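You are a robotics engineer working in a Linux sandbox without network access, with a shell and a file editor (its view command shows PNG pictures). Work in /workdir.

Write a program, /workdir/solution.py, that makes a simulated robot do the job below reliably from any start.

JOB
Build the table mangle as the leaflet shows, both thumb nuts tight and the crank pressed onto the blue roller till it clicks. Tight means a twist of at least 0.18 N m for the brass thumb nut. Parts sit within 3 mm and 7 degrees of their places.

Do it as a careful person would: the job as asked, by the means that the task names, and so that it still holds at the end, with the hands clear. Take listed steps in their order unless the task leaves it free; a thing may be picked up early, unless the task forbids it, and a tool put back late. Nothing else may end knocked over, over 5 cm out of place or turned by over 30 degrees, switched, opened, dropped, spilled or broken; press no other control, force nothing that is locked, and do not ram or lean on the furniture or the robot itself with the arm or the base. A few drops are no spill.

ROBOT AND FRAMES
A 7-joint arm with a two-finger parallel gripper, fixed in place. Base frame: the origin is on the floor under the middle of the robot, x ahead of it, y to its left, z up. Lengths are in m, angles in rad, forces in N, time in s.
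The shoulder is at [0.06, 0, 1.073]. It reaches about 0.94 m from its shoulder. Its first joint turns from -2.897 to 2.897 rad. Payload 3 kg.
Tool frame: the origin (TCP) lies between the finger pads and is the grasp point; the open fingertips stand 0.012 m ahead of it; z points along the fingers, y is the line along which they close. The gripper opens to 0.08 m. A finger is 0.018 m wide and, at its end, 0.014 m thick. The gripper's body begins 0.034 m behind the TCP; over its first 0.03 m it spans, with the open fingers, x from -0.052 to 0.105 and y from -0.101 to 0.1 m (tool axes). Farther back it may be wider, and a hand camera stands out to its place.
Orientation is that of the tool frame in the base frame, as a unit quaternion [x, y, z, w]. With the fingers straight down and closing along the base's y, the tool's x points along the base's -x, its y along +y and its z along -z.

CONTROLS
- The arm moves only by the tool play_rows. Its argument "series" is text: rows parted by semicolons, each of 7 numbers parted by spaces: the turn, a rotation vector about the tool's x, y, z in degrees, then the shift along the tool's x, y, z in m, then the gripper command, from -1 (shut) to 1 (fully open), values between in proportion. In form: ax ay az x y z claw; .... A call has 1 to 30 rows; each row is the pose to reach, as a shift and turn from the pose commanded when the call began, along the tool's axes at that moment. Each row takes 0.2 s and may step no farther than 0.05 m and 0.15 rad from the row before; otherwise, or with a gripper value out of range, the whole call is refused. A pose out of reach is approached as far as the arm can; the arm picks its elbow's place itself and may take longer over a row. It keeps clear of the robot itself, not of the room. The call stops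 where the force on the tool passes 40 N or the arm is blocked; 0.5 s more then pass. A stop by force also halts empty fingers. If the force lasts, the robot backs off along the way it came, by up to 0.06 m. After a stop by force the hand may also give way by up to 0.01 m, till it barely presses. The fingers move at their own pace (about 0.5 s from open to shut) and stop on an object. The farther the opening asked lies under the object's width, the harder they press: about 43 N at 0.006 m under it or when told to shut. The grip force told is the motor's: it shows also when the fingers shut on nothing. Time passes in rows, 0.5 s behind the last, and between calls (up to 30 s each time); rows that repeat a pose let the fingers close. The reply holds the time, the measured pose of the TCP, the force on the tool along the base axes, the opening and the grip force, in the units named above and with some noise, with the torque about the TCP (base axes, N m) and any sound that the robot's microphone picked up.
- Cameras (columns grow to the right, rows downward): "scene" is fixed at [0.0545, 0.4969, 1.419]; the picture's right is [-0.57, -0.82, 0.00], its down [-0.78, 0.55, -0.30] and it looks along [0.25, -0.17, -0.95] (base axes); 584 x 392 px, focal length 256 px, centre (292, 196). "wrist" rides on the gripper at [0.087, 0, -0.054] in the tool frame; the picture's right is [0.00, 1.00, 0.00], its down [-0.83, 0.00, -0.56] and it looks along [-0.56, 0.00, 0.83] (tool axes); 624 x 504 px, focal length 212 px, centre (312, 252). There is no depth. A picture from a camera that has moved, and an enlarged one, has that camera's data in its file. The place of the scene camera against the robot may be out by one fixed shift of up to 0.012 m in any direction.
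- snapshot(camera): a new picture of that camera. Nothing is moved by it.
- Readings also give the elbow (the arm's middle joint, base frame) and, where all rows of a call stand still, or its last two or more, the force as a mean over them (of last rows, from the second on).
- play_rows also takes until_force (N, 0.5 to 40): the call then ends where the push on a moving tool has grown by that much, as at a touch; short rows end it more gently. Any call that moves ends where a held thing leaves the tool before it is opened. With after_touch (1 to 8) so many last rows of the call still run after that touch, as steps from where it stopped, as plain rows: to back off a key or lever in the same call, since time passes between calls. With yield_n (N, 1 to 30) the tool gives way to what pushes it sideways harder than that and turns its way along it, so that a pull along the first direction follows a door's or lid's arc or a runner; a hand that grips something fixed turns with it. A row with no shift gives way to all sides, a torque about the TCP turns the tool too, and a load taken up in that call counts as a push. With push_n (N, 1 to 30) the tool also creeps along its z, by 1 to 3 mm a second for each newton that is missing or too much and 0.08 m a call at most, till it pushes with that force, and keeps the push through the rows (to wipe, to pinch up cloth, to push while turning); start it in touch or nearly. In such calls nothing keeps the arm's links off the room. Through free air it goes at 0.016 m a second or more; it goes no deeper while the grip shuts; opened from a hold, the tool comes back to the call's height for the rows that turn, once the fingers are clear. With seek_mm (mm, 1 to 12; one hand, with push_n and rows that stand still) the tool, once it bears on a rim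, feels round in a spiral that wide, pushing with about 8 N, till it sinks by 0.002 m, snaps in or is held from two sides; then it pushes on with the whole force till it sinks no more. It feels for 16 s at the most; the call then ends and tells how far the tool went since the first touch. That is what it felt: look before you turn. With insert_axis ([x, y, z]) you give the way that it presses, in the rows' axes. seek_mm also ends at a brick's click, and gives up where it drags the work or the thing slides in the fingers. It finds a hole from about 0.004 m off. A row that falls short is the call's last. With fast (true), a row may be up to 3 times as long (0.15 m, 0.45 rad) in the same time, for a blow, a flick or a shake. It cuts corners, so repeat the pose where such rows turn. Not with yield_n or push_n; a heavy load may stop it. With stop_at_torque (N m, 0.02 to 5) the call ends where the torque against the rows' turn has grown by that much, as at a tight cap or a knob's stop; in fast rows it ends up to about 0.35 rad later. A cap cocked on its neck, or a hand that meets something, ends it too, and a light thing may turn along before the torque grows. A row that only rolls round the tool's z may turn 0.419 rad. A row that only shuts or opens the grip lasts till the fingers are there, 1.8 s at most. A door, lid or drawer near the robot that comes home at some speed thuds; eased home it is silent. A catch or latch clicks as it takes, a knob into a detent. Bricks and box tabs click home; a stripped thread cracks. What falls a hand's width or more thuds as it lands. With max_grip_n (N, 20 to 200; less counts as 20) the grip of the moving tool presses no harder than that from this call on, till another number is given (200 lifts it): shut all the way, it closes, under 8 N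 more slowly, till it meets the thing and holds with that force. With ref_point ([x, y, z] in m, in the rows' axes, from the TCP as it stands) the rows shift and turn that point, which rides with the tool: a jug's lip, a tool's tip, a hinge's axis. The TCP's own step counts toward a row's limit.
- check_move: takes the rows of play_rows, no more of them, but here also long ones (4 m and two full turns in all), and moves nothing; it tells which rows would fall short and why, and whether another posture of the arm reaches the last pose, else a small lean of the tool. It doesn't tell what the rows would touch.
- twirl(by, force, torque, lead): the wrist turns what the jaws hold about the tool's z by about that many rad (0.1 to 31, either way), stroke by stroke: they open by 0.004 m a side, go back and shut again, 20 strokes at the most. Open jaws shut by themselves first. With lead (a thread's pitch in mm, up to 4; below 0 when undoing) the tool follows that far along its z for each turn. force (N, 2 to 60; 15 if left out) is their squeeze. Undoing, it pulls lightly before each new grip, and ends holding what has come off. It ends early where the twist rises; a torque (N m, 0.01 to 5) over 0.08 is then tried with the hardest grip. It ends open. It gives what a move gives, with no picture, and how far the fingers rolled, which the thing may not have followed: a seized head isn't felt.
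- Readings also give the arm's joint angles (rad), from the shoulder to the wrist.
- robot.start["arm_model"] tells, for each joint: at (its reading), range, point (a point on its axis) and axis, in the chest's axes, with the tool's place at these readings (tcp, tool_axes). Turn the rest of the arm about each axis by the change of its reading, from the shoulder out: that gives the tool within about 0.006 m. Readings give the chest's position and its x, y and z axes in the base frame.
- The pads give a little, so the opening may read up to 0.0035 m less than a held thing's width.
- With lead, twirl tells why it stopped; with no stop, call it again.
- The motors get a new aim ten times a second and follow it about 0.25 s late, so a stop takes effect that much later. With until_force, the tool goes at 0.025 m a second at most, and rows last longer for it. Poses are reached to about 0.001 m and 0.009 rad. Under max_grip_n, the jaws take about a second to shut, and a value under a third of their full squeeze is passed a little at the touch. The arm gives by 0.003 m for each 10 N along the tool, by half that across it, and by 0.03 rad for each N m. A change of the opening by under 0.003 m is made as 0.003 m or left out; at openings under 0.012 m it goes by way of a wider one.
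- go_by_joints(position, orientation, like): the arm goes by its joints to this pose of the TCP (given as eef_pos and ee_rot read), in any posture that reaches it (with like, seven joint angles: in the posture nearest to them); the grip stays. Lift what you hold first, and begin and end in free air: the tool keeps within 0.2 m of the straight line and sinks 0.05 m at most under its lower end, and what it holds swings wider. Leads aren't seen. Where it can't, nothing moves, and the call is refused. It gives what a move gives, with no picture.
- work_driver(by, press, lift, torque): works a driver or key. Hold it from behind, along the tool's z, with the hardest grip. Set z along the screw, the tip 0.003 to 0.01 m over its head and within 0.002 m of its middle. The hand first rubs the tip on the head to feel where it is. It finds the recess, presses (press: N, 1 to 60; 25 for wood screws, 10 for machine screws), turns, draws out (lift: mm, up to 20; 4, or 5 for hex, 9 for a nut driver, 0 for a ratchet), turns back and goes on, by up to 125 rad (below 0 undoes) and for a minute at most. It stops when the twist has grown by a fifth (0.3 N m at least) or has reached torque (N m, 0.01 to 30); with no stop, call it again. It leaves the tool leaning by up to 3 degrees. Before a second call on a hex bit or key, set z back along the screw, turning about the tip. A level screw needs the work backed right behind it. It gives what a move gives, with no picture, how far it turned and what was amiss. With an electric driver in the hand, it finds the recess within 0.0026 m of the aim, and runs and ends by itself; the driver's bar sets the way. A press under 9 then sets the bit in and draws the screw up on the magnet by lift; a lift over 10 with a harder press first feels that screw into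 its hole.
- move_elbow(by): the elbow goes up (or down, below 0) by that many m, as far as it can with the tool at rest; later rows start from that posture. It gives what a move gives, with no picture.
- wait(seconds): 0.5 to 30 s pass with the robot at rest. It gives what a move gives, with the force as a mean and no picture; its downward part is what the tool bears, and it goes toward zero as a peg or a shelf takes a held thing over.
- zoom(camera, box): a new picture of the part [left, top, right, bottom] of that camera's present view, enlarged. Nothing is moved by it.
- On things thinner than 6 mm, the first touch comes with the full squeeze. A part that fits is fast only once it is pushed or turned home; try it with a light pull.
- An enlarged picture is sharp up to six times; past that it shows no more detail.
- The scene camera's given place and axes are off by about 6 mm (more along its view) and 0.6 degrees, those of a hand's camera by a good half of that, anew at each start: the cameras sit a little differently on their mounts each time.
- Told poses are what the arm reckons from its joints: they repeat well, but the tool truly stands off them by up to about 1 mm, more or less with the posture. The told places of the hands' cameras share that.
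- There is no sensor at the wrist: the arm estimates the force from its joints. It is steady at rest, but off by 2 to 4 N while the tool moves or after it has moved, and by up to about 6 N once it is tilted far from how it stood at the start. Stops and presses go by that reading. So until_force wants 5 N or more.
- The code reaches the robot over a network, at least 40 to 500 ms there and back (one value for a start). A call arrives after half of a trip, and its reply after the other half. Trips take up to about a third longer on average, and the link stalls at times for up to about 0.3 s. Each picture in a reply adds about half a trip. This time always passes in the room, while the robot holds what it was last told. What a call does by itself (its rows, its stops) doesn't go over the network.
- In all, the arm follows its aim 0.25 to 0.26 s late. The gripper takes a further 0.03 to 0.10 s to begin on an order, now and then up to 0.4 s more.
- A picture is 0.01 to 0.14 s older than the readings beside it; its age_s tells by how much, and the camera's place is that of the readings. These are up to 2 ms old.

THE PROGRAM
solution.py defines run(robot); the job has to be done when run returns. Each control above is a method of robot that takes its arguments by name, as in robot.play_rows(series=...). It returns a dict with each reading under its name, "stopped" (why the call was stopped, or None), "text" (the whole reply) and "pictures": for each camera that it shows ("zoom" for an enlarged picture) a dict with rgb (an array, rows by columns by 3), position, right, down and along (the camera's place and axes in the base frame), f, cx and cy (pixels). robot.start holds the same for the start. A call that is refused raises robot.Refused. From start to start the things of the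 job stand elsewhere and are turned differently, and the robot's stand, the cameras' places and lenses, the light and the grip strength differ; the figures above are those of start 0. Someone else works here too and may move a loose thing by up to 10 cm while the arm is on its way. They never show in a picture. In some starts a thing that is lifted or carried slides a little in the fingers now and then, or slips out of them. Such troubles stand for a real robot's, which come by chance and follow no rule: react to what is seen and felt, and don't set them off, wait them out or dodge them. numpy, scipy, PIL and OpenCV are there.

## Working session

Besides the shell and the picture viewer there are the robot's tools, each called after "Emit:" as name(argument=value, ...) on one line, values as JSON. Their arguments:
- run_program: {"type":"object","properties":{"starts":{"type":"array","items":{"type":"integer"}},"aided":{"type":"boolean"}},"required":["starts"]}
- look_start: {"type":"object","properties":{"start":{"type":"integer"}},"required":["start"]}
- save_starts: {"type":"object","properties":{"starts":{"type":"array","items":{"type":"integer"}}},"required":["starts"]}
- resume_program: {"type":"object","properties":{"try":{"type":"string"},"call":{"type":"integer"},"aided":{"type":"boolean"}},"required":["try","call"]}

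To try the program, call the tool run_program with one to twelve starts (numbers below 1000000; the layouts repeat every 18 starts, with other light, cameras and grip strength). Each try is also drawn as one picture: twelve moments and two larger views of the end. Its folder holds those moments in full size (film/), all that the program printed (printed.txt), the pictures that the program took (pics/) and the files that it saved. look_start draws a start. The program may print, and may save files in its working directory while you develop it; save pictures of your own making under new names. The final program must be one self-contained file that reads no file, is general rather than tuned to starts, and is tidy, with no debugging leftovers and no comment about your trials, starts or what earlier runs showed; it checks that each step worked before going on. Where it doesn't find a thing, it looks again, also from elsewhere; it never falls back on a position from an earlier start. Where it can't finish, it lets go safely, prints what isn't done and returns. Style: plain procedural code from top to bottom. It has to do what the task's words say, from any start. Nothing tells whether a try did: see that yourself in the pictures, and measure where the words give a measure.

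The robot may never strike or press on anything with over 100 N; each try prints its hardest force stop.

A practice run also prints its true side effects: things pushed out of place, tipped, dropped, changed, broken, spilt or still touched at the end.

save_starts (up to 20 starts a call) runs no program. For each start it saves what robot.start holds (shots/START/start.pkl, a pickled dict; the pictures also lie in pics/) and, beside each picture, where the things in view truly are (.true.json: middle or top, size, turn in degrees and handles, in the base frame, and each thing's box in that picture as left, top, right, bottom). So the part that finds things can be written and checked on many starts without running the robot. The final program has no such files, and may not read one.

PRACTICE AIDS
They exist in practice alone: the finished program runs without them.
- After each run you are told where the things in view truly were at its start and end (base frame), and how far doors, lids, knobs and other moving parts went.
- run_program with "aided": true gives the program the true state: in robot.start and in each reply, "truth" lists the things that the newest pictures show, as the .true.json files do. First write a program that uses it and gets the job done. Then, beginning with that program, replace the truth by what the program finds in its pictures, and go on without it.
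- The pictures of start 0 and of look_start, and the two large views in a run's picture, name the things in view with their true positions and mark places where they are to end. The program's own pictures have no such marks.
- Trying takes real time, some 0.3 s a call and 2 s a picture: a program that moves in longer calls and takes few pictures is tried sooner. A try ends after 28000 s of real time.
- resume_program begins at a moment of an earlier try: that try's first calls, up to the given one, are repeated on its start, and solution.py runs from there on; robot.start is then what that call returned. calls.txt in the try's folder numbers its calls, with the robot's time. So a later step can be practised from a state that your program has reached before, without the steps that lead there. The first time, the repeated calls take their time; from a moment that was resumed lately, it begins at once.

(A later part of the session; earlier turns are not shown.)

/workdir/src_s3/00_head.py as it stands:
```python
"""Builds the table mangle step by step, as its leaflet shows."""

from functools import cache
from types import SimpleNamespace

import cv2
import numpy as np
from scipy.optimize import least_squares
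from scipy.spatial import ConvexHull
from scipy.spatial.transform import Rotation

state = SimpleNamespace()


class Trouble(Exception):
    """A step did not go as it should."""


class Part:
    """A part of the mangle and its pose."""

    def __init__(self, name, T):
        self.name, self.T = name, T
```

View /workdir/dev/t.png

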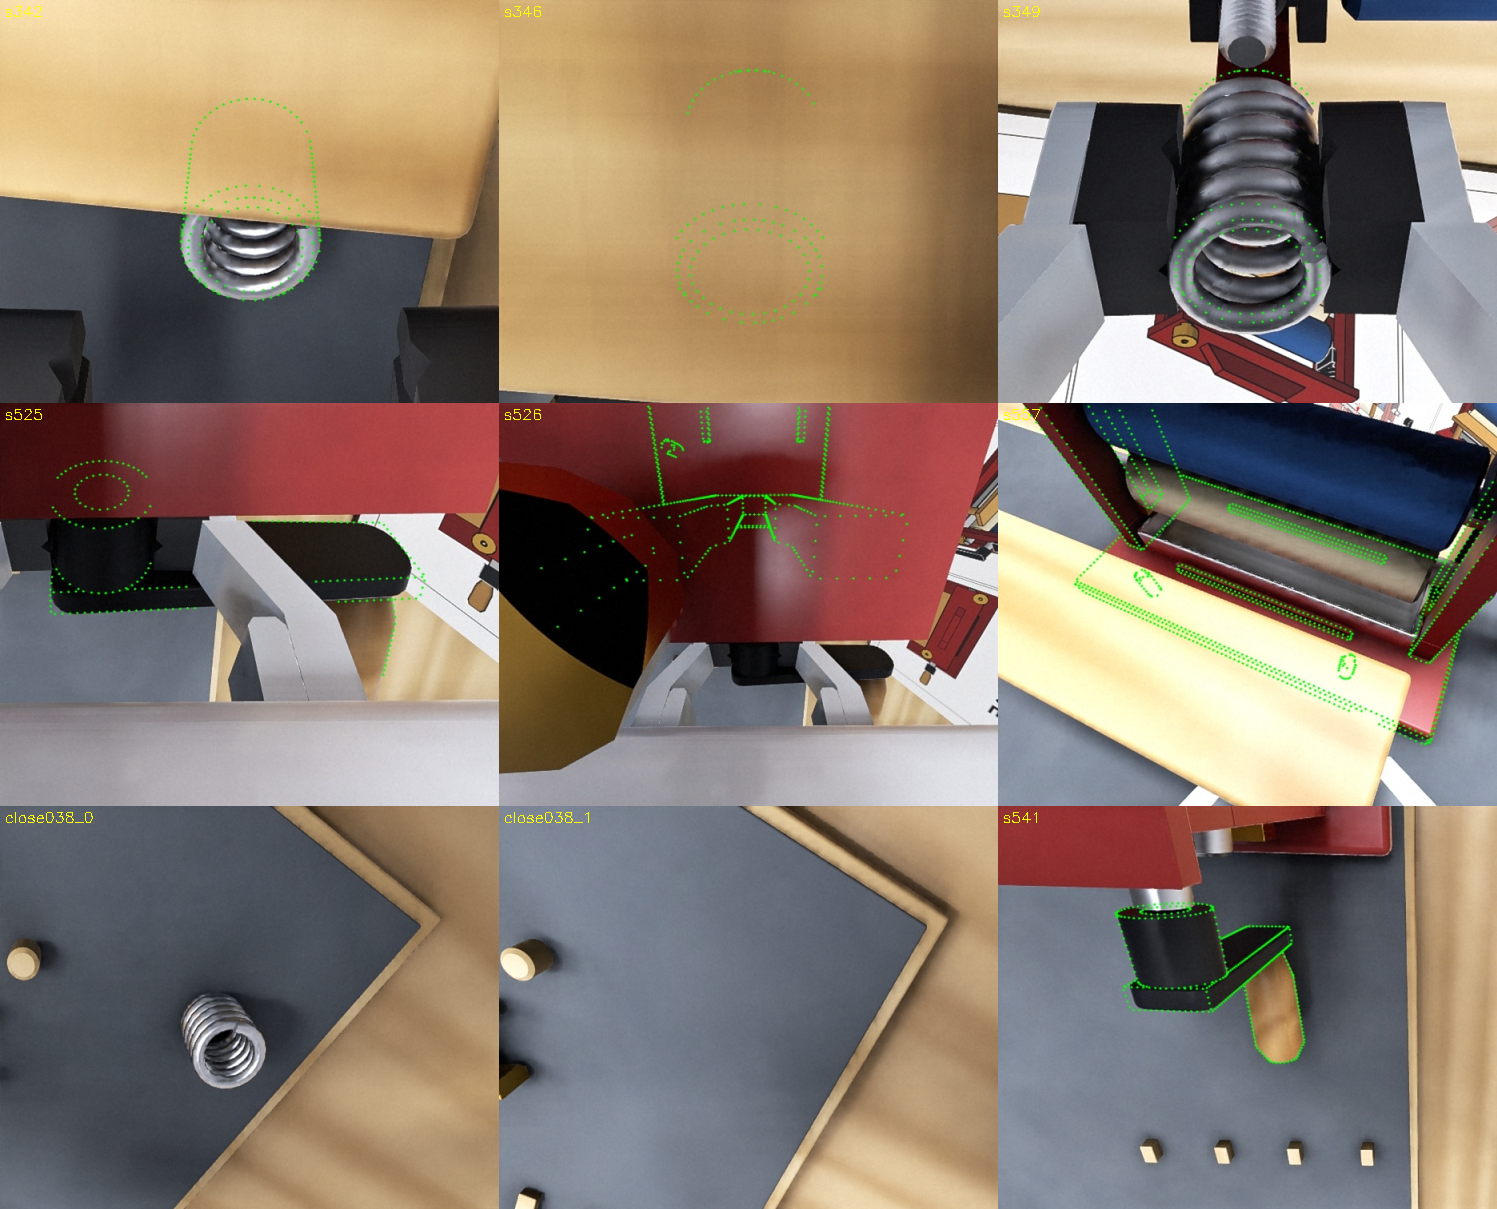

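```bash
cd /workdir; ls; wc -l src/*.py; ls runs | tail -20
```

```text
dev
pics
runs
shots
solution.py
src
src_s3
src_s4
src_s5
start0
   24 src/00_head.py
  169 src/10_geom.py
  105 src/15_parts.py
   72 src/20_kin.py
  109 src/30_move.py
  169 src/40_see.py
   69 src/45_frame.py
  171 src/50_find.py
  129 src/55_room.py
  127 src/60_look.py
  129 src/65_survey.py
  300 src/70_grip.py
  310 src/80_build.py
 1883 total
026_start46
026_start47
026_start48
026_start51
026_start52
026_start53
027_start0
027_start11
027_start2
027_start3
028_start0
028_start11
028_start2
028_start3
029_start11
029_start3
030_start13
030_start14
030_start4
030_start7
```

```bash
cd /workdir; cat src/00_head.py src/10_geom.py src/15_parts.py src/20_kin.py
```

```text
"""Builds the table mangle step by step, as its leaflet shows."""

from functools import cache
from itertools import product
from types import SimpleNamespace

import cv2
import numpy as np
from scipy.optimize import least_squares
from scipy.spatial import ConvexHull
from scipy.spatial.transform import Rotation

state = SimpleNamespace()


class Trouble(Exception):
    """A step did not go as it should."""


class Part:
    """A part of the mangle and its pose."""

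    def __init__(self, name, T):
        self.name, self.T = name, T

# ---------------------------------------------------------------- poses

X, Y, Z = np.eye(3)
MM = 0.001


def unit(v):
    return v / (np.linalg.norm(v, axis=-1, keepdims=True) + 1e-12)


def pose(p=(0, 0, 0), R=np.eye(3)):
    T = np.eye(4)
    T[:3, :3], T[:3, 3] = R, p
    return T


def shift(x=0, y=0, z=0):
    """A translation given in millimetres."""
    return pose(np.array([x, y, z]) * MM)


def turn(axis, degrees):
    return pose(R=Rotation.from_rotvec(unit(np.asarray(axis, float)) * np.radians(degrees)).as_matrix())


def inv(T):
    return pose(-T[:3, :3].T @ T[:3, 3], T[:3, :3].T)


def apply(T, points):
    return np.asarray(points) @ T[:3, :3].T + T[:3, 3]


def rotvec(R):
    return Rotation.from_matrix(R[:3, :3]).as_rotvec()


def nudge(T, d):
    """T shifted by d[:3] and turned about its own origin by d[3:], both along the base axes."""
    return pose(T[:3, 3] + d[:3], Rotation.from_rotvec(d[3:]).as_matrix() @ T[:3, :3])


def gap(A, B):
    """The nudge that takes B to A."""
    return np.r_[A[:3, 3] - B[:3, 3], rotvec(A[:3, :3] @ B[:3, :3].T)]


def distance(A, B):
    """How far two poses lie apart, in millimetres and degrees."""
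    d = gap(A, B)
    return np.linalg.norm(d[:3]) / MM, np.degrees(np.linalg.norm(d[3:]))


def raised(T, mm):
    return shift(z=mm) @ T


def heading(v):
    return np.degrees(np.arctan2(v[1], v[0]))


def tilt_of(v):
    """Degrees between a direction and straight up."""
    return np.degrees(np.arccos(np.clip(unit(v)[2], -1, 1)))


# ---------------------------------------------------------------- shapes: unions of convex solids, given in millimetres

def box(xs, ys, zs):
    return np.array([(x, y, z) for x in xs for y in ys for z in zs], float)


def prism(axis, span, outline):
    """An outline in the two other coordinates, drawn out along an axis."""
    return np.array([np.insert(np.array(p, float), axis, s) for s in span for p in outline])


def lathe(axis, centre, profile, sides=36, phase=0.0):
    """A profile of (place along the axis, radius) turned about an axis through centre."""
    a = phase + np.arange(sides) * 2 * np.pi / sides
    ring = np.c_[np.cos(a), np.sin(a)]
    return np.vstack([np.insert(centre + r * ring, axis, s, axis=1) for s, r in profile])


def both(solid, mirror):
    return [solid, solid * mirror]


def hull_of(points):
    """The planes of a convex solid, and its edges with the normals on their two sides."""
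    hull = ConvexHull(points)
    eq = hull.equations
    planes = eq[np.unique(np.round(eq / [1, 1, 1, MM], 3) + 0.0, axis=0, return_index=True)[1]]
    edges = []
    for i, corners in enumerate(hull.simplices):
        for k, j in enumerate(hull.neighbors[i]):
            if j > i and eq[i, :3] @ eq[j, :3] < 0.9999:
                edges.append((*points[np.delete(corners, k)], eq[i, :3], eq[j, :3]))
    return planes, edges


def depth_in(shape, points):
    """Per point, how deep it lies in the shape; below zero it lies outside."""
    planes = shape["planes"]
    return -np.maximum.reduceat(points @ planes[:, :3].T + planes[:, 3], shape["first"], axis=1).min(1)


def make_shape(solids, step, holes=()):
    """Solids and hole rims (centre, normal, radius) as planes, and as points sampled along the edges."""
    solids = [s * MM for s in solids]
    hulls = [hull_of(s) for s in solids]
    shape = {"solids": solids, "corners": np.vstack(solids), "planes": np.vstack([h[0] for h in hulls]),
             "first": np.cumsum([0] + [len(h[0]) for h in hulls[:-1]])}
    rows, owed = [], 0.5
    for a, b, n1, n2 in [e for h in hulls for e in h[1]]:
        owed += np.linalg.norm(b - a) / (step * MM)
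        count = int(owed)
        owed -= count
        rows += [np.r_[a + (b - a) * (k + 0.5) / count, unit(b - a), n1, n2] for k in range(count)]
    p, along, n1, n2 = np.array(rows).reshape(-1, 4, 3).transpose(1, 0, 2)
    cos = (n1 * n2).sum(1, keepdims=True)
    out1, out2 = unit(n1 - cos * n2), unit(n2 - cos * n1)
    beyond1, beyond2, outside = (depth_in(shape, p + 0.3 * MM * d) > 0
                                 for d in (out1 - 0.1 * n2, out2 - 0.1 * n1, unit(n1 + n2)))
    real = (~beyond1 & ~beyond2 & ~outside) | (outside & (beyond1 ^ beyond2))
    rows = np.array(rows)[real]
    sharp = (cos[:, 0] < 0.85)[real]
    for centre, normal, radius in holes:
        u = unit(np.cross(normal, [0.3, 0.5, 0.8]))
        a = np.linspace(0, 2 * np.pi, max(12, int(2 * np.pi * radius / step)), endpoint=False)[:, None]
        spoke = np.cos(a) * u + np.sin(a) * np.cross(normal, u)
        face = np.tile(normal, (len(a), 2))
        rows = np.vstack([rows, np.hstack([(centre + radius * spoke) * MM, np.cross(normal, spoke), face])])
        sharp = np.r_[sharp, np.ones(len(a), bool)]
    span = np.array([shape["corners"].min(0), shape["corners"].max(0)])
    shape.update(p=rows[:, :3], along=rows[:, 3:6], n1=rows[:, 6:9], n2=rows[:, 9:], sharp=sharp, span=span,
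                 box=box(*span.T), skin=np.vstack([rows[::max(1, int(3 / step)), :3], shape["corners"]]))
    return shape


def trimmed(shape, keep):
    """The shape with only those edge points for which keep(x, y, z, direction) holds."""
    kept = keep(*shape["p"].T / MM, np.abs(shape["along"]).argmax(1))
    return {**shape, **{key: shape[key][kept] for key in ("p", "along", "n1", "n2", "sharp")}}


def hidden_by(shape, points, eye, grow=-0.05 * MM):
    """Per point, whether the shape stands between it and the eye (all in the shape's frame)."""
    planes = shape["planes"]
    start = points @ planes[:, :3].T + (planes[:, 3] - grow)
    rate = (planes[:, :3] @ eye + planes[:, 3] - grow) - start
    t = -start / np.where(np.abs(rate) < 1e-12, 1e-12, rate)
    enter = np.maximum.reduceat(np.where(rate < 0, t, 0), shape["first"], axis=1)
    leave = np.minimum.reduceat(np.where(rate >= 0, t, 1), shape["first"], axis=1)
    return (np.maximum(enter, 0) < np.minimum(leave, 1)).any(1)


def seen_edges(shape, T, eye, screens=()):
    """Which edge points show from the eye; screens are other (shape, pose) that may stand in the way."""
    local = apply(inv(T), eye)
    ray = local - shape["p"]
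    front1, front2 = (ray * shape["n1"]).sum(1) > 0, (ray * shape["n2"]).sum(1) > 0
    index = np.flatnonzero(np.where(shape["sharp"], front1 | front2, front1 ^ front2))
    index = index[~hidden_by(shape, shape["p"][index], local)]
    for other, place in screens:
        back = inv(place)
        index = index[~hidden_by(other, apply(back @ T, shape["p"][index]), apply(back, eye), 0.3 * MM)]
    return index

# ---------------------------------------------------------------- the mangle's parts and the hand, in millimetres
# The frame's x runs along the rollers toward the crank, its y away from the feed shelf, its z up from the work board.

FLIP_X, FLIP_Y, HALF_TURN = np.array([-1, 1, 1]), np.array([1, -1, 1]), np.array([-1, -1, 1])
ENDS = -1, 1
UPRIGHT_X = 100
STUD_Y = 20
STUD_TOP = 158
POST_TOP = 134


def frame_solids():
    base = np.vstack([box((-118, 118), (-68, 50), (0, 10.5)), box((-116.5, 116.5), (-66.5, 48.5), (12,))])
    post = prism(0, (94.1, 105.9), [(7.45, 30), (27.9, 30), (27.9, 110), (12.1, 110), (7.45, 104.5)])
    half = [box((94.1, 105.9), (-27.9, 27.9), (12, 30)), *both(post, FLIP_Y),
            *both(box((94.1, 105.9), (12.1, 27.9), (110, POST_TOP)), FLIP_Y),
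            lathe(2, (UPRIGHT_X, -STUD_Y), [(POST_TOP, 2.95), (STUD_TOP - 1, 2.95), (STUD_TOP, 2)], 20),
            box((-60, 60), (29.3, 33), (12, 16.2))]
    pins = both(lathe(2, (65, -52), [(12, 3.95), (28.5, 3.95), (29.5, 3)], 20), FLIP_X)
    return [base] + half + [s * HALF_TURN for s in half] + pins


def holder_solids():
    """The pegs and chocks on the work board."""
    pegs = [lathe(2, at, [(0, r), (16, r)], 8, np.pi / 8) for *at, r in (
        (-230, -62.5, 4.8), (-170, -62.5, 4.8), (-325, -222.5, 4.3), (-195, -222.5, 4.3), (270, -182.5, 5.4))]
    chocks = [box((x - 2.6, x + 2.6), (-144.5, -120.5), (0, 4)) for x in (-361.3, -338.7, -301.3, -278.7)]
    cradles = [box((x - 5, x + 5), (y - 22, y + 22), (0, 8)) for x in (255, 375) for y in (-62, 13)]
    return pegs + chocks + cradles + [box((324, 334), (-195, -170), (0, 16))]


def bearing_solids():
    flange = prism(1, (-13.9, 13.9), [(6.9, 14), (11.5, 14), (11.5, 0), (8.3, 0), (6.9, 1.5)])
    return both(flange, FLIP_X) + [box((-6.9, 6.9), (-6.95, 6.95), (0, 14))]


def roller_solids(right_end):
    return [lathe(0, (0, 0), [(-85.4, 17), (-83.4, 19), (83.4, 19), (85.4, 17)]),
            lathe(0, (0, 0), [(-116, 6.2), (-115.3, 6.9), (right_end - 0.7, 6.9), (right_end, 6.2)], 24)]


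def gutter_shape():
    """The gutter's walls mirror the board, so only the edges of its floor and the outline of its rim count."""
    shape = make_shape([box((-92, 92), (-27.9, 27.9), (0, 3.5)), *both(box((-92, 92), (24.2, 27.9), (3.5, 14.5)), FLIP_Y),
                        *both(box((88.6, 92), (-24.2, 24.2), (3.5, 14.5)), FLIP_X)], 3)
    shape["sharp"] = shape["p"][:, 2] < 8 * MM
    return trimmed(shape, lambda x, y, z, axis: (z > 1) & (axis < 2))


def hand_solids(opening):
    y = opening / 2
    tip = [(s * (4.1 + 4.7 * np.cos(a)), 7.3 + 4.7 * np.sin(a)) for s in (1, -1) for a in np.radians(range(0, 91, 18))]
    outline = [(-8.8, -5.7), (8.8, -5.7)] + tip
    knee = prism(0, (-10.5, 10.5), [(y + 8, -5.7), (y + 15, -5.7), (y + 26, -22), (y + 26, -34), (y + 11, -34)])
    pads = both(prism(1, (y, y + 9.4), outline), FLIP_Y)
    return pads, both(prism(1, (y, y + 14.3), outline), FLIP_Y) + both(knee, FLIP_Y)


FRAME = make_shape(frame_solids(), 3)
ROUGH_FRAME = make_shape(frame_solids(), 14)
HOLDERS = make_shape(holder_solids(), 3)
BOARD_SPAN = np.array([(-410, 470), (-282.5, 57.5)])
BOARD_HEIGHT = 9
BOARD = make_shape([box(*BOARD_SPAN, (-BOARD_HEIGHT, 0))], 8)
TABLE = make_shape([box((-900, 900), (-330, 600), (-60, -BOARD_HEIGHT))], 20)
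WALLS = [make_shape([box(xs, (-1200, 600), (-60, 900))], 300) for xs in ((-660, -560), (580, 680))]
BASKETS = make_shape([box((350, 620), (125, 400), (-9, 90)), box((-580, -340), (165, 460), (-9, 50))], 20)
LEAFLET = make_shape([prism(0, (-210, 210), [(0, 0), (140, 265), (143, 263), (4, 0)])], 8)
LEAFLET_STAND = make_shape([prism(0, (-214, 214), [(-4, 0), (138, 269), (194, 269), (194, 0)])], 20)
PALM = make_shape([
    np.vstack([box((-19.5, 19.5), (-96, 96), (-34,)), box((-21, 21), (-103, 103), (-42, -110)),
               box((-32, 32), (-15, 15), (-95, -110))]),
    box((-52, -31), (-17, 17), (-85, -48)),
    prism(1, (-14, 14), [(100, -50), (117, -72), (95, -88), (77, -66)]),
    prism(1, (-5, 5), [(85, -70), (90, -82), (30, -108), (25, -96)]),
    lathe(2, (0, 0), [(-108, 46), (-260, 46)], 10),
    box((-66, 0), (-95, 0), (-145, -110)), box((-10, 10), (40, 110), (-132, -90))], 5)
BODY = make_shape([PALM["solids"][0] / MM], 20)
CAMERA = pose([0.0864, 0, -0.0537], Rotation.from_matrix(
    [[0, -0.8268, -0.5624], [1, 0, 0], [0, -0.5624, 0.8268]]).as_matrix())

SHAPES = {
    "gutter": gutter_shape(),
    "brass bearing": make_shape(bearing_solids() + both(prism(0, (-6.7, 6.7), [(2, 14), (6.9, 14), (6.9, 15.8)]),
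                                                        FLIP_Y), 1.2),
    "plain roller": make_shape(roller_solids(116), 2.5),
    "blue roller": make_shape(roller_solids(124.4) + [lathe(0, (0, 0), [(124.4, 5.4), (138.4, 5.4), (139.4, 4.4)], 24)],
                              2.5),
    "black bearing": trimmed(make_shape(bearing_solids() + [lathe(2, (0, 0), [(14, 4.5), (22.8, 4.5), (24, 3.3)], 24)],
                                        1.2), lambda x, y, z, axis: (z > 0.1) | (np.abs(x) > 6.9)),
    "spring": make_shape([lathe(2, (0, 0), [(0, 7.6), (1.2, 8.5), (22.8, 8.5), (24, 7.6)], 24)], 1.2,
                         [((0, 0, 24), Z, 6.2), ((0, 0, 0), -Z, 6.2)]),
    "top bar": make_shape([box((-112, 112), (-29, 29), (0, 7.8)),
                           prism(1, (-6.7, 6.7), [(-56.8, 7.8), (56.8, 7.8), (40, 25.9), (-40, 25.9)])], 2.5,
                          [((s * UPRIGHT_X, -s * STUD_Y, z), n, 3.7) for s in (1, -1) for z, n in ((7.8, Z), (0, -Z))]),
    "thumb nut": make_shape([lathe(2, (0, 0), [(5, 13), (16, 13)], 12), lathe(2, (0, 0), [(0, 8), (5, 8)], 24)], 1.2,
                            [((0, 0, 16), Z, 3.25), ((0, 0, 0), -Z, 3.25)]),
    "feed shelf": make_shape([box((-84.9, 84.9), (-21.9, 21.9), (49.8, 55.9)),
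                              *both(lathe(2, (65, 0), [(0, 8), (49.8, 8)], 24), FLIP_X)], 2.5),
    "crank": make_shape([lathe(0, (0, 0), [(0, 11), (16, 11)], 24),
                         prism(0, (16, 21.8), [(-10.5, -10.6), (-10.5, 10.6), (67, -7.9), (67, 7.9)]),
                         lathe(0, (58, 0), [(21.8, 6), (32, 9.1), (58, 9.5), (64, 6)], 24)], 1.5,
                        [((0, 0, 0), -X, 5.7)]),
}

# ---------------------------------------------------------------- the arm's kinematics

def arm_chain(q):
    """Tool poses, joint axes and points on them in the base frame, for rows of joint angles."""
    q = np.atleast_2d(q)
    arm = state.arm
    R, p = np.tile(np.eye(3), (len(q), 1, 1)), np.tile(arm["chest"], (len(q), 1))
    axes, points = [], []
    for j in range(7):
        axes.append(R @ arm["axis"][j])
        points.append(R @ arm["point"][j] + p)
        K = np.cross(np.eye(3), unit(arm["axis"][j]))
        a = (q[:, j] - arm["at"][j])[:, None, None]
        R = R @ (np.eye(3) + np.sin(a) * K + (1 - np.cos(a)) * (K @ K))
        p = points[-1] - R @ arm["point"][j]
    T = np.tile(np.eye(4), (len(q), 1, 1))
    T[:, :3, :3], T[:, :3, 3] = R @ arm["tool_axes"].T, R @ arm["tcp"] + p
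    return T, np.stack(axes, 1), np.stack(points, 1)


def solve_joints(goals, seeds, rounds=25, elbow=0.0):
    """Joint angles near the seeds for tool poses; also how far (rad) they stay from the joints' limits, which is
    below zero for a pose out of reach. The third joint moves as freely as elbow says."""
    goals = np.reshape(goals, (-1, 4, 4))
    q = np.array(np.broadcast_to(seeds, (len(goals), 7)), float)
    freedom = np.array([1, 1, elbow, 1, 1, 1, 1])[:, None]
    for _ in range(rounds):
        T, axes, points = arm_chain(q)
        spin = Rotation.from_matrix(goals[:, :3, :3] @ T[:, :3, :3].transpose(0, 2, 1)).as_rotvec()
        miss = np.c_[goals[:, :3, 3] - T[:, :3, 3], 0.3 * spin]
        J = np.concatenate([np.cross(axes, T[:, None, :3, 3] - points), 0.3 * axes], 2) * freedom
        step = np.linalg.solve(J @ J.transpose(0, 2, 1) + 2e-4 * np.eye(7), J @ miss[..., None])[..., 0]
        q += step * np.minimum(1, 0.5 / (np.abs(step).max(1, keepdims=True) + 1e-9))
        q[:, 3] = np.maximum(q[:, 3], 0.5)
    return q, np.where(np.linalg.norm(miss, axis=1) < 2 * MM, 1, -1)


def joint_margin(q):
    low, high = state.arm["range"].T
    return np.minimum(np.minimum(q - low, high - q).min(-1), q[..., 3] - 0.55)


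def elbow_up(goals, wrist_roll=0):
    """Joint angles with the elbow up for tool poses, and their margins to the limits."""
    goals = np.reshape(goals, (-1, 4, 4))
    wrist = goals[:, :3, 3] - 0.2 * goals[:, :3, 2] - state.shoulder
    seeds = np.tile([0, 0.4, 0, 2.0, wrist_roll, 0.75, 0], (len(goals), 1))
    seeds[:, 0] = np.arctan2(wrist[:, 1], wrist[:, 0])
    seeds[:, 6] = seeds[:, 0] - np.arctan2(-goals[:, 0, 1], goals[:, 1, 1]) - wrist_roll
    q, reached = solve_joints(goals, seeds)
    middle = state.arm["range"][6].mean()
    q[:, 6] = (q[:, 6] - middle + np.pi) % (2 * np.pi) + middle - np.pi
    return q, np.minimum(reached, joint_margin(q))


def reach_margins(goals):
    """The margins for tool poses; where the tool leans far, the wrist may be rolled over to either side."""
    goals = np.reshape(goals, (-1, 4, 4))
    q, margins = elbow_up(goals)
    for roll in (-2, 2) if (goals[:, 2, 2] > -0.6).any() else ():
        margins = np.maximum(margins, elbow_up(goals, roll)[1])
    return q, margins


def track(path, q):
    """Follows tool poses with the least motion of the joints; gives the last angles and the least margin."""
    least = 1
    for goal in path:
        (q,), (reached,) = solve_joints(goal, q, 4, 1)
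        least = min(least, reached, joint_margin(q))
    return q, least
```

```bash
cd /workdir; cat src/30_move.py src/40_see.py
```

```text
# ---------------------------------------------------------------- moving

FULL_OPENING = 80


def note(reply):
    """Keeps the readings of a reply."""
    state.reply = reply
    state.tool = pose(reply["eef_pos"], Rotation.from_quat(reply["ee_rot"]).as_matrix())
    state.joints = np.array(reply["joint angles"])
    state.width = reply["grip_width"] / MM
    state.force = np.array(reply["ft_force"])
    state.heard += reply["text"].partition("heard:")[2].partition("\n")[0]
    return reply


def line(A, B, step, degrees=7.5):
    """Poses from A (left out) to B, at most step millimetres and so many degrees apart."""
    mm, angle = distance(A, B)
    count = int(np.ceil(max(mm / step, angle / degrees) - 1e-3))
    return [nudge(A, gap(B, A) * k / count) for k in range(1, count + 1)]


def series(path):
    claw = np.clip(2 * state.opening / FULL_OPENING - 1, -1, 1)
    rows = [inv(state.aim) @ T for T in path]
    return ";".join(" ".join("%.5f" % v for v in (*np.degrees(rotvec(T)), *T[:3, 3], claw)) for T in rows)


def play(path, **options):
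    """Runs the tool through the poses and tells whether it got to the end."""
    for first in range(0, len(path), 22):
        part = path[first:first + 22]
        reply = note(state.robot.play_rows(series=series(part), **options))
        short = "out of reach" in reply["text"]
        state.aim = state.tool if reply["stopped"] or short or "push_n" in options else part[-1]
        if state.held and state.width < 3:
            name, state.held = state.held.name, None
            raise Trouble("the %s has slipped out of the fingers" % name)
        if reply["stopped"] or short:
            return False
    return True


def move(*goals, step=45):
    """Goes through free air in straight lines."""
    path = []
    for goal in goals:
        path += line(path[-1] if path else state.aim, goal, step)
    follow(path)


def follow(path):
    if not play(path + path[-1:]):
        raise Trouble("a move was cut short: %s" % (state.reply["stopped"] or "out of reach"))
    mm, degrees = distance(state.tool, state.aim)
    if mm > 2 or degrees > 0.8:
        state.aim = state.tool


def set_opening(mm, **options):
    state.opening = mm
    play([state.aim], **options)


def at_height(T, z):
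    return pose([T[0, 3], T[1, 3], z], T[:3, :3])


def crossings(start, goal):
    """The two straight ways between two poses, turning about the vertical one way and the other; the shorter first."""
    spin = (heading(goal[:, 1]) - heading(start[:, 1]) + 180) % 360 - 180
    for spin in spin, spin - np.copysign(360, spin):
        unspun = goal @ pose(R=goal[:3, :3].T) @ turn(Z, -spin) @ pose(R=goal[:3, :3])
        mm, degrees = distance(start, unspun)
        count = int(np.ceil(max(mm / 45, np.hypot(spin, degrees) / 7.8, 1)))
        steps = [(nudge(start, gap(unspun, start) * t), t * spin) for t in np.arange(1, count + 1) / count]
        yield [nudge(T, np.r_[0, 0, 0, 0, 0, np.radians(angle)]) for T, angle in steps]


def creep(goal, way, force, stride):
    """Goes slowly along a way to a pose till the push grows by so much, making up for the arm's own errors
    after each stride. Gives the millimetres that were left."""
    total = (goal - state.aim)[:3, 3] @ way / MM
    stops = [total, *np.linspace(total - min(5, total), 0, 1 + int(np.ceil((total - 5) / stride)))]
    if stride > total:
        stops = [total, 0]
    bias = np.zeros(3)
    for first, last in zip(stops, stops[1:]):
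        start, end = (pose(-way * back * MM) @ goal for back in (first, last))
        if not play(line(pose(bias) @ start, pose(bias) @ end, 4), until_force=force):
            state.aim = pose(bias + way * ((state.tool - start)[:3, 3] @ way)) @ start
            break
        miss = (end - state.tool)[:3, 3]
        bias = np.clip(bias + 0.6 * (miss - way * (miss @ way)), -2 * MM, 2 * MM)
    left = (goal - state.tool)[:3, 3] @ way / MM
    log('feel %.1f left %.1f F' % (total, left), state.force.round(1), state.reply['stopped'] and state.reply['stopped'][:40], g6(inv(state.frame) @ state.tool, inv(state.frame) @ goal))  # dev
    return left


def feel(goal, way, force, stride=12):
    """Creeps to a pose. The force reading wavers, so a stop on the way counts only where it comes again."""
    left = np.inf
    for _ in range(3):
        before, left = left, creep(goal, way, force, stride)
        if left < 2 or before - left < 1.5:
            break
    return left

# ---------------------------------------------------------------- pictures, and fitting shapes to their edges

WRIST_SIZE = np.array([624, 504])


@cache
def hand_shapes(opening):
    pads, fingers = hand_solids(opening)
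    return make_shape(pads, 0.8), make_shape(fingers, 2.5)


def as_view(picture):
    """A picture with its camera's pose; for the hand's camera that is set right by the measured mount."""
    axes = Rotation.from_matrix(np.c_[picture["right"], picture["down"], picture["along"]]).as_matrix()
    told = pose(picture["position"], axes)
    tool = told @ inv(CAMERA)
    pads, fingers = hand_shapes(round(state.width, 1))
    return SimpleNamespace(rgb=picture["rgb"], soft=cv2.GaussianBlur(picture["rgb"].astype(np.float32), (0, 0), 0.8),
                           told=told, camera=told @ state.mount, tool=tool, f=picture["f"], pads=pads,
                           centre=np.array([picture["cx"], picture["cy"]]), screens=[(fingers, tool), (BODY, tool)])


def project(view, points):
    Q = apply(inv(view.camera), points)
    return Q[..., :2] / np.maximum(Q[..., 2:], 0.01) * view.f + view.centre


def rays_to_height(view, pixels, z):
    """Where the pixels' rays meet the level z."""
    flat = (np.asarray(pixels) - view.centre) / view.f
    ray = np.concatenate([flat, np.ones_like(flat[..., :1])], -1) @ view.camera[:3, :3].T
    return view.camera[:3, 3] + ray * (z - view.camera[2, 3]) / np.minimum(ray[..., 2:], -0.02)


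def sample(image, pixels):
    at = (pixels - 0.5).astype(np.float32)
    return cv2.remap(image, at[..., 0], at[..., 1], cv2.INTER_LINEAR, borderMode=cv2.BORDER_REPLICATE)


def inside(view, pixels, border=4):
    return ((pixels > border) & (pixels < np.array(view.rgb.shape[1::-1]) - border)).all(-1)


def photo(points, margin=8):
    """A picture of the hand's camera, enlarged so that it just holds the points and a margin in millimetres."""
    Q = apply(inv(state.tool @ CAMERA @ state.mount), np.reshape(points, (-1, 3)))
    scale = state.focal / np.maximum(Q[:, 2:], 0.03)
    pixels = Q[:, :2] * scale + WRIST_SIZE / 2
    low = np.clip((pixels - margin * MM * scale).min(0), 0, WRIST_SIZE)
    high = np.clip((pixels + margin * MM * scale).max(0), 0, WRIST_SIZE)
    half = WRIST_SIZE / 2 * np.clip(((high - low) / WRIST_SIZE).max(), 1 / 6, 0.95)
    middle = np.clip((low + high) / 2, half, WRIST_SIZE - half)
    reply = state.robot.zoom(camera="wrist", box=[int(round(v)) for v in (*(middle - half), *(middle + half))])
    return as_view(reply["pictures"]["zoom"])


def edge_points(shape, T, view, screens):
    """The shape's edge points that show: in the camera's frame, in pixels, and their normals in the picture."""
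    index = seen_edges(shape, T, view.camera[:3, 3], screens)
    to_camera = inv(view.camera) @ T
    Q = apply(to_camera, shape["p"][index])
    flat = Q[:, :2] / np.maximum(Q[:, 2:], 0.01)
    along = shape["along"][index] @ to_camera[:3, :3].T
    normal = unit(along[:, :2] - flat * along[:, 2:])[:, ::-1] * [-1, 1]
    pixels = flat * view.f + view.centre
    keep = inside(view, pixels) & (Q[:, 2] > 0.02)
    return Q[keep], pixels[keep], normal[keep]


def nearest_edges(view, pixels, normal, reach):
    """How many pixels along its normal each point lies from a picture edge, and that edge's contrast."""
    steps = np.arange(-reach - 2, reach + 3)
    across = pixels[:, None] + steps[None, :, None] * normal[:, None]
    sideways = normal[:, None, ::-1] * [-1, 1]
    profile = sum(sample(view.soft, across + k * sideways) for k in (-2, 0, 2)) / 3
    slope = np.linalg.norm(profile[:, 2:] - profile[:, :-2], axis=2) / 2
    before, here, after = slope[:, :-2], slope[:, 1:-1], slope[:, 2:]
    contrast = ((here >= before) & (here > after)) * here / (profile[:, 2:-2].mean(2) + 25)
    best = (np.minimum(contrast, 0.15) * np.exp(-0.5 * (steps[2:-2] / (0.6 * reach)) ** 2)).argmax(1)
    pick = np.arange(len(best)), best
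    between = 0.5 * (before - after)[pick] / np.minimum((before - 2 * here + after)[pick], -1e-6)
    return steps[2:-2][best] + np.clip(between, -0.5, 0.5), contrast[pick]


def trust(mm, degrees, axes=np.eye(3)):
    """The weight of a belief about a pose that holds to so many millimetres and degrees along the axes."""
    spread = np.r_[np.broadcast_to(mm, 3) * MM, np.radians(np.broadcast_to(degrees, 3))]
    both_axes = np.kron(np.eye(2), axes[:3, :3])
    return both_axes @ np.diag(spread ** -2.0) @ both_axes.T


def fit(shape, T, views, belief, reaches=(3, 2, 1.5, 1, 0.7, 0.5), screens=(), anchor=None):
    """Draws a shape onto the edges in the views, searching so many millimetres round it in turn.
    Gives the pose, the share of the shape's edge points that lie on a picture edge, and the pose's weight."""
    anchor = T if anchor is None else anchor
    for reach_mm in reaches:
        H, b, hits = np.zeros((6, 6)), np.zeros(6), [np.zeros(5)]
        for view in views:
            Q, pixels, normal = edge_points(shape, T, view, [*view.screens, *screens])
            if len(Q) < 5:
                continue
            per_mm = view.f * MM / np.median(Q[:, 2])
            reach = max(3, int(reach_mm * per_mm))
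            offset, contrast = nearest_edges(view, pixels, normal, reach)
            rate = np.c_[normal, -(normal * Q[:, :2]).sum(1) / Q[:, 2]] * (view.f / Q[:, 2:]) @ view.camera[:3, :3].T
            J = np.c_[rate, np.cross(apply(view.camera, Q) - T[:3, 3], rate)]
            weight = np.clip((contrast - 0.01) / 0.04, 0, 1) / (1 + (offset / (0.4 * reach)) ** 2) / 4
            H += J.T @ (J * weight[:, None])
            b += J.T @ (weight * offset)
            hits.append(np.clip((contrast - 0.015) / 0.03, 0, 1) * (np.abs(offset) < max(1.3, 0.4 * per_mm)))
        T = nudge(T, np.linalg.solve(H + belief, b + belief @ gap(anchor, T)))
    return T, np.concatenate(hits).mean(), H


def best_fit(shape, guesses, views, belief, reaches, screens=()):
    return max((fit(shape, T, views, belief, reaches, screens) for T in guesses), key=lambda result: result[1])


def silhouette(view, shape, T):
    mask = np.zeros(view.rgb.shape[:2], np.uint8)
    for solid in shape["solids"]:
        pixels = np.clip(project(view, apply(T, solid)) - 0.5, -4000, 4000)
        cv2.fillConvexPoly(mask, cv2.convexHull(np.int32(pixels * 8)), 1, shift=3)
    return mask


def edge_maps(view, shrink):
    """For eight directions of an edge's normal, how surely one lies at each pixel of the shrunk picture."""
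    small = cv2.resize(view.rgb.astype(np.float32), None, fx=1 / shrink, fy=1 / shrink, interpolation=cv2.INTER_AREA)
    small = cv2.GaussianBlur(small, (0, 0), 0.8)
    down, right = np.gradient(small, axis=(0, 1))
    a = np.arange(8)[:, None, None, None] * np.pi / 8
    slope = np.linalg.norm(np.cos(a) * right + np.sin(a) * down, axis=3)
    return np.clip((slope / (small.mean(2) + 25) - 0.02) / 0.08, 0, 1) * (slope / (slope.max(0) + 1e-6)) ** 6


def search(shape, guesses, view, cell, window, keep, tint=None):
    """Slides each guess over the picture, in steps of cell and by up to window millimetres; gives the best few as
    (score, pose). With a tint, the pixels of the right colour, the shape's first solid has to lie on those."""
    middle, body = shape["corners"].mean(0), shape["solids"][0]
    core = 0.3 * body.mean(0) + 0.7 * body[::1 + len(body) // 12]
    if not guesses:
        return []
    per_mm = view.f * MM / np.median([apply(inv(view.camera) @ T, middle)[2] for T in guesses[::7]])
    shrink = max(1, cell * per_mm)
    reach = int(window * per_mm / shrink) + 1
    maps = edge_maps(view, shrink)
    tint = np.ones_like(maps[0]) if tint is None else cv2.resize(np.float32(tint), maps.shape[:0:-1])
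    maps = np.pad([*maps, tint], ((0, 0), (reach + 1,) * 2, (reach + 1,) * 2)).astype(np.float32)
    slides = np.mgrid[-reach:reach + 1, -reach:reach + 1].reshape(2, -1).T

    def slid(layers, pixels):
        column, row = (pixels / shrink).astype(int).T + reach + 1
        at = np.ravel_multi_index((layers, row, column), maps.shape, mode="clip")
        return maps.take(at[:, None] + slides @ [1, maps.shape[2]], mode="clip").mean(0)

    found = []
    for T in guesses:
        _, pixels, normal = edge_points(shape, T, view, ())
        if len(pixels) < 20:
            continue
        some = np.linspace(0, len(pixels) - 1, min(len(pixels), 90)).astype(int)
        direction = np.round(np.arctan2(normal[some, 1], normal[some, 0]) * 8 / np.pi).astype(int) % 8
        scores = slid(direction, pixels[some]) * (0.2 + 0.8 * slid(8, project(view, apply(T, core))))
        centre = apply(T, middle)
        moved = rays_to_height(view, project(view, centre) + slides[scores.argmax()] * shrink, centre[2])
        found.append((scores.max(), pose(moved - centre) @ T))
    return sorted(found, key=lambda item: -item[0])[:keep]
```

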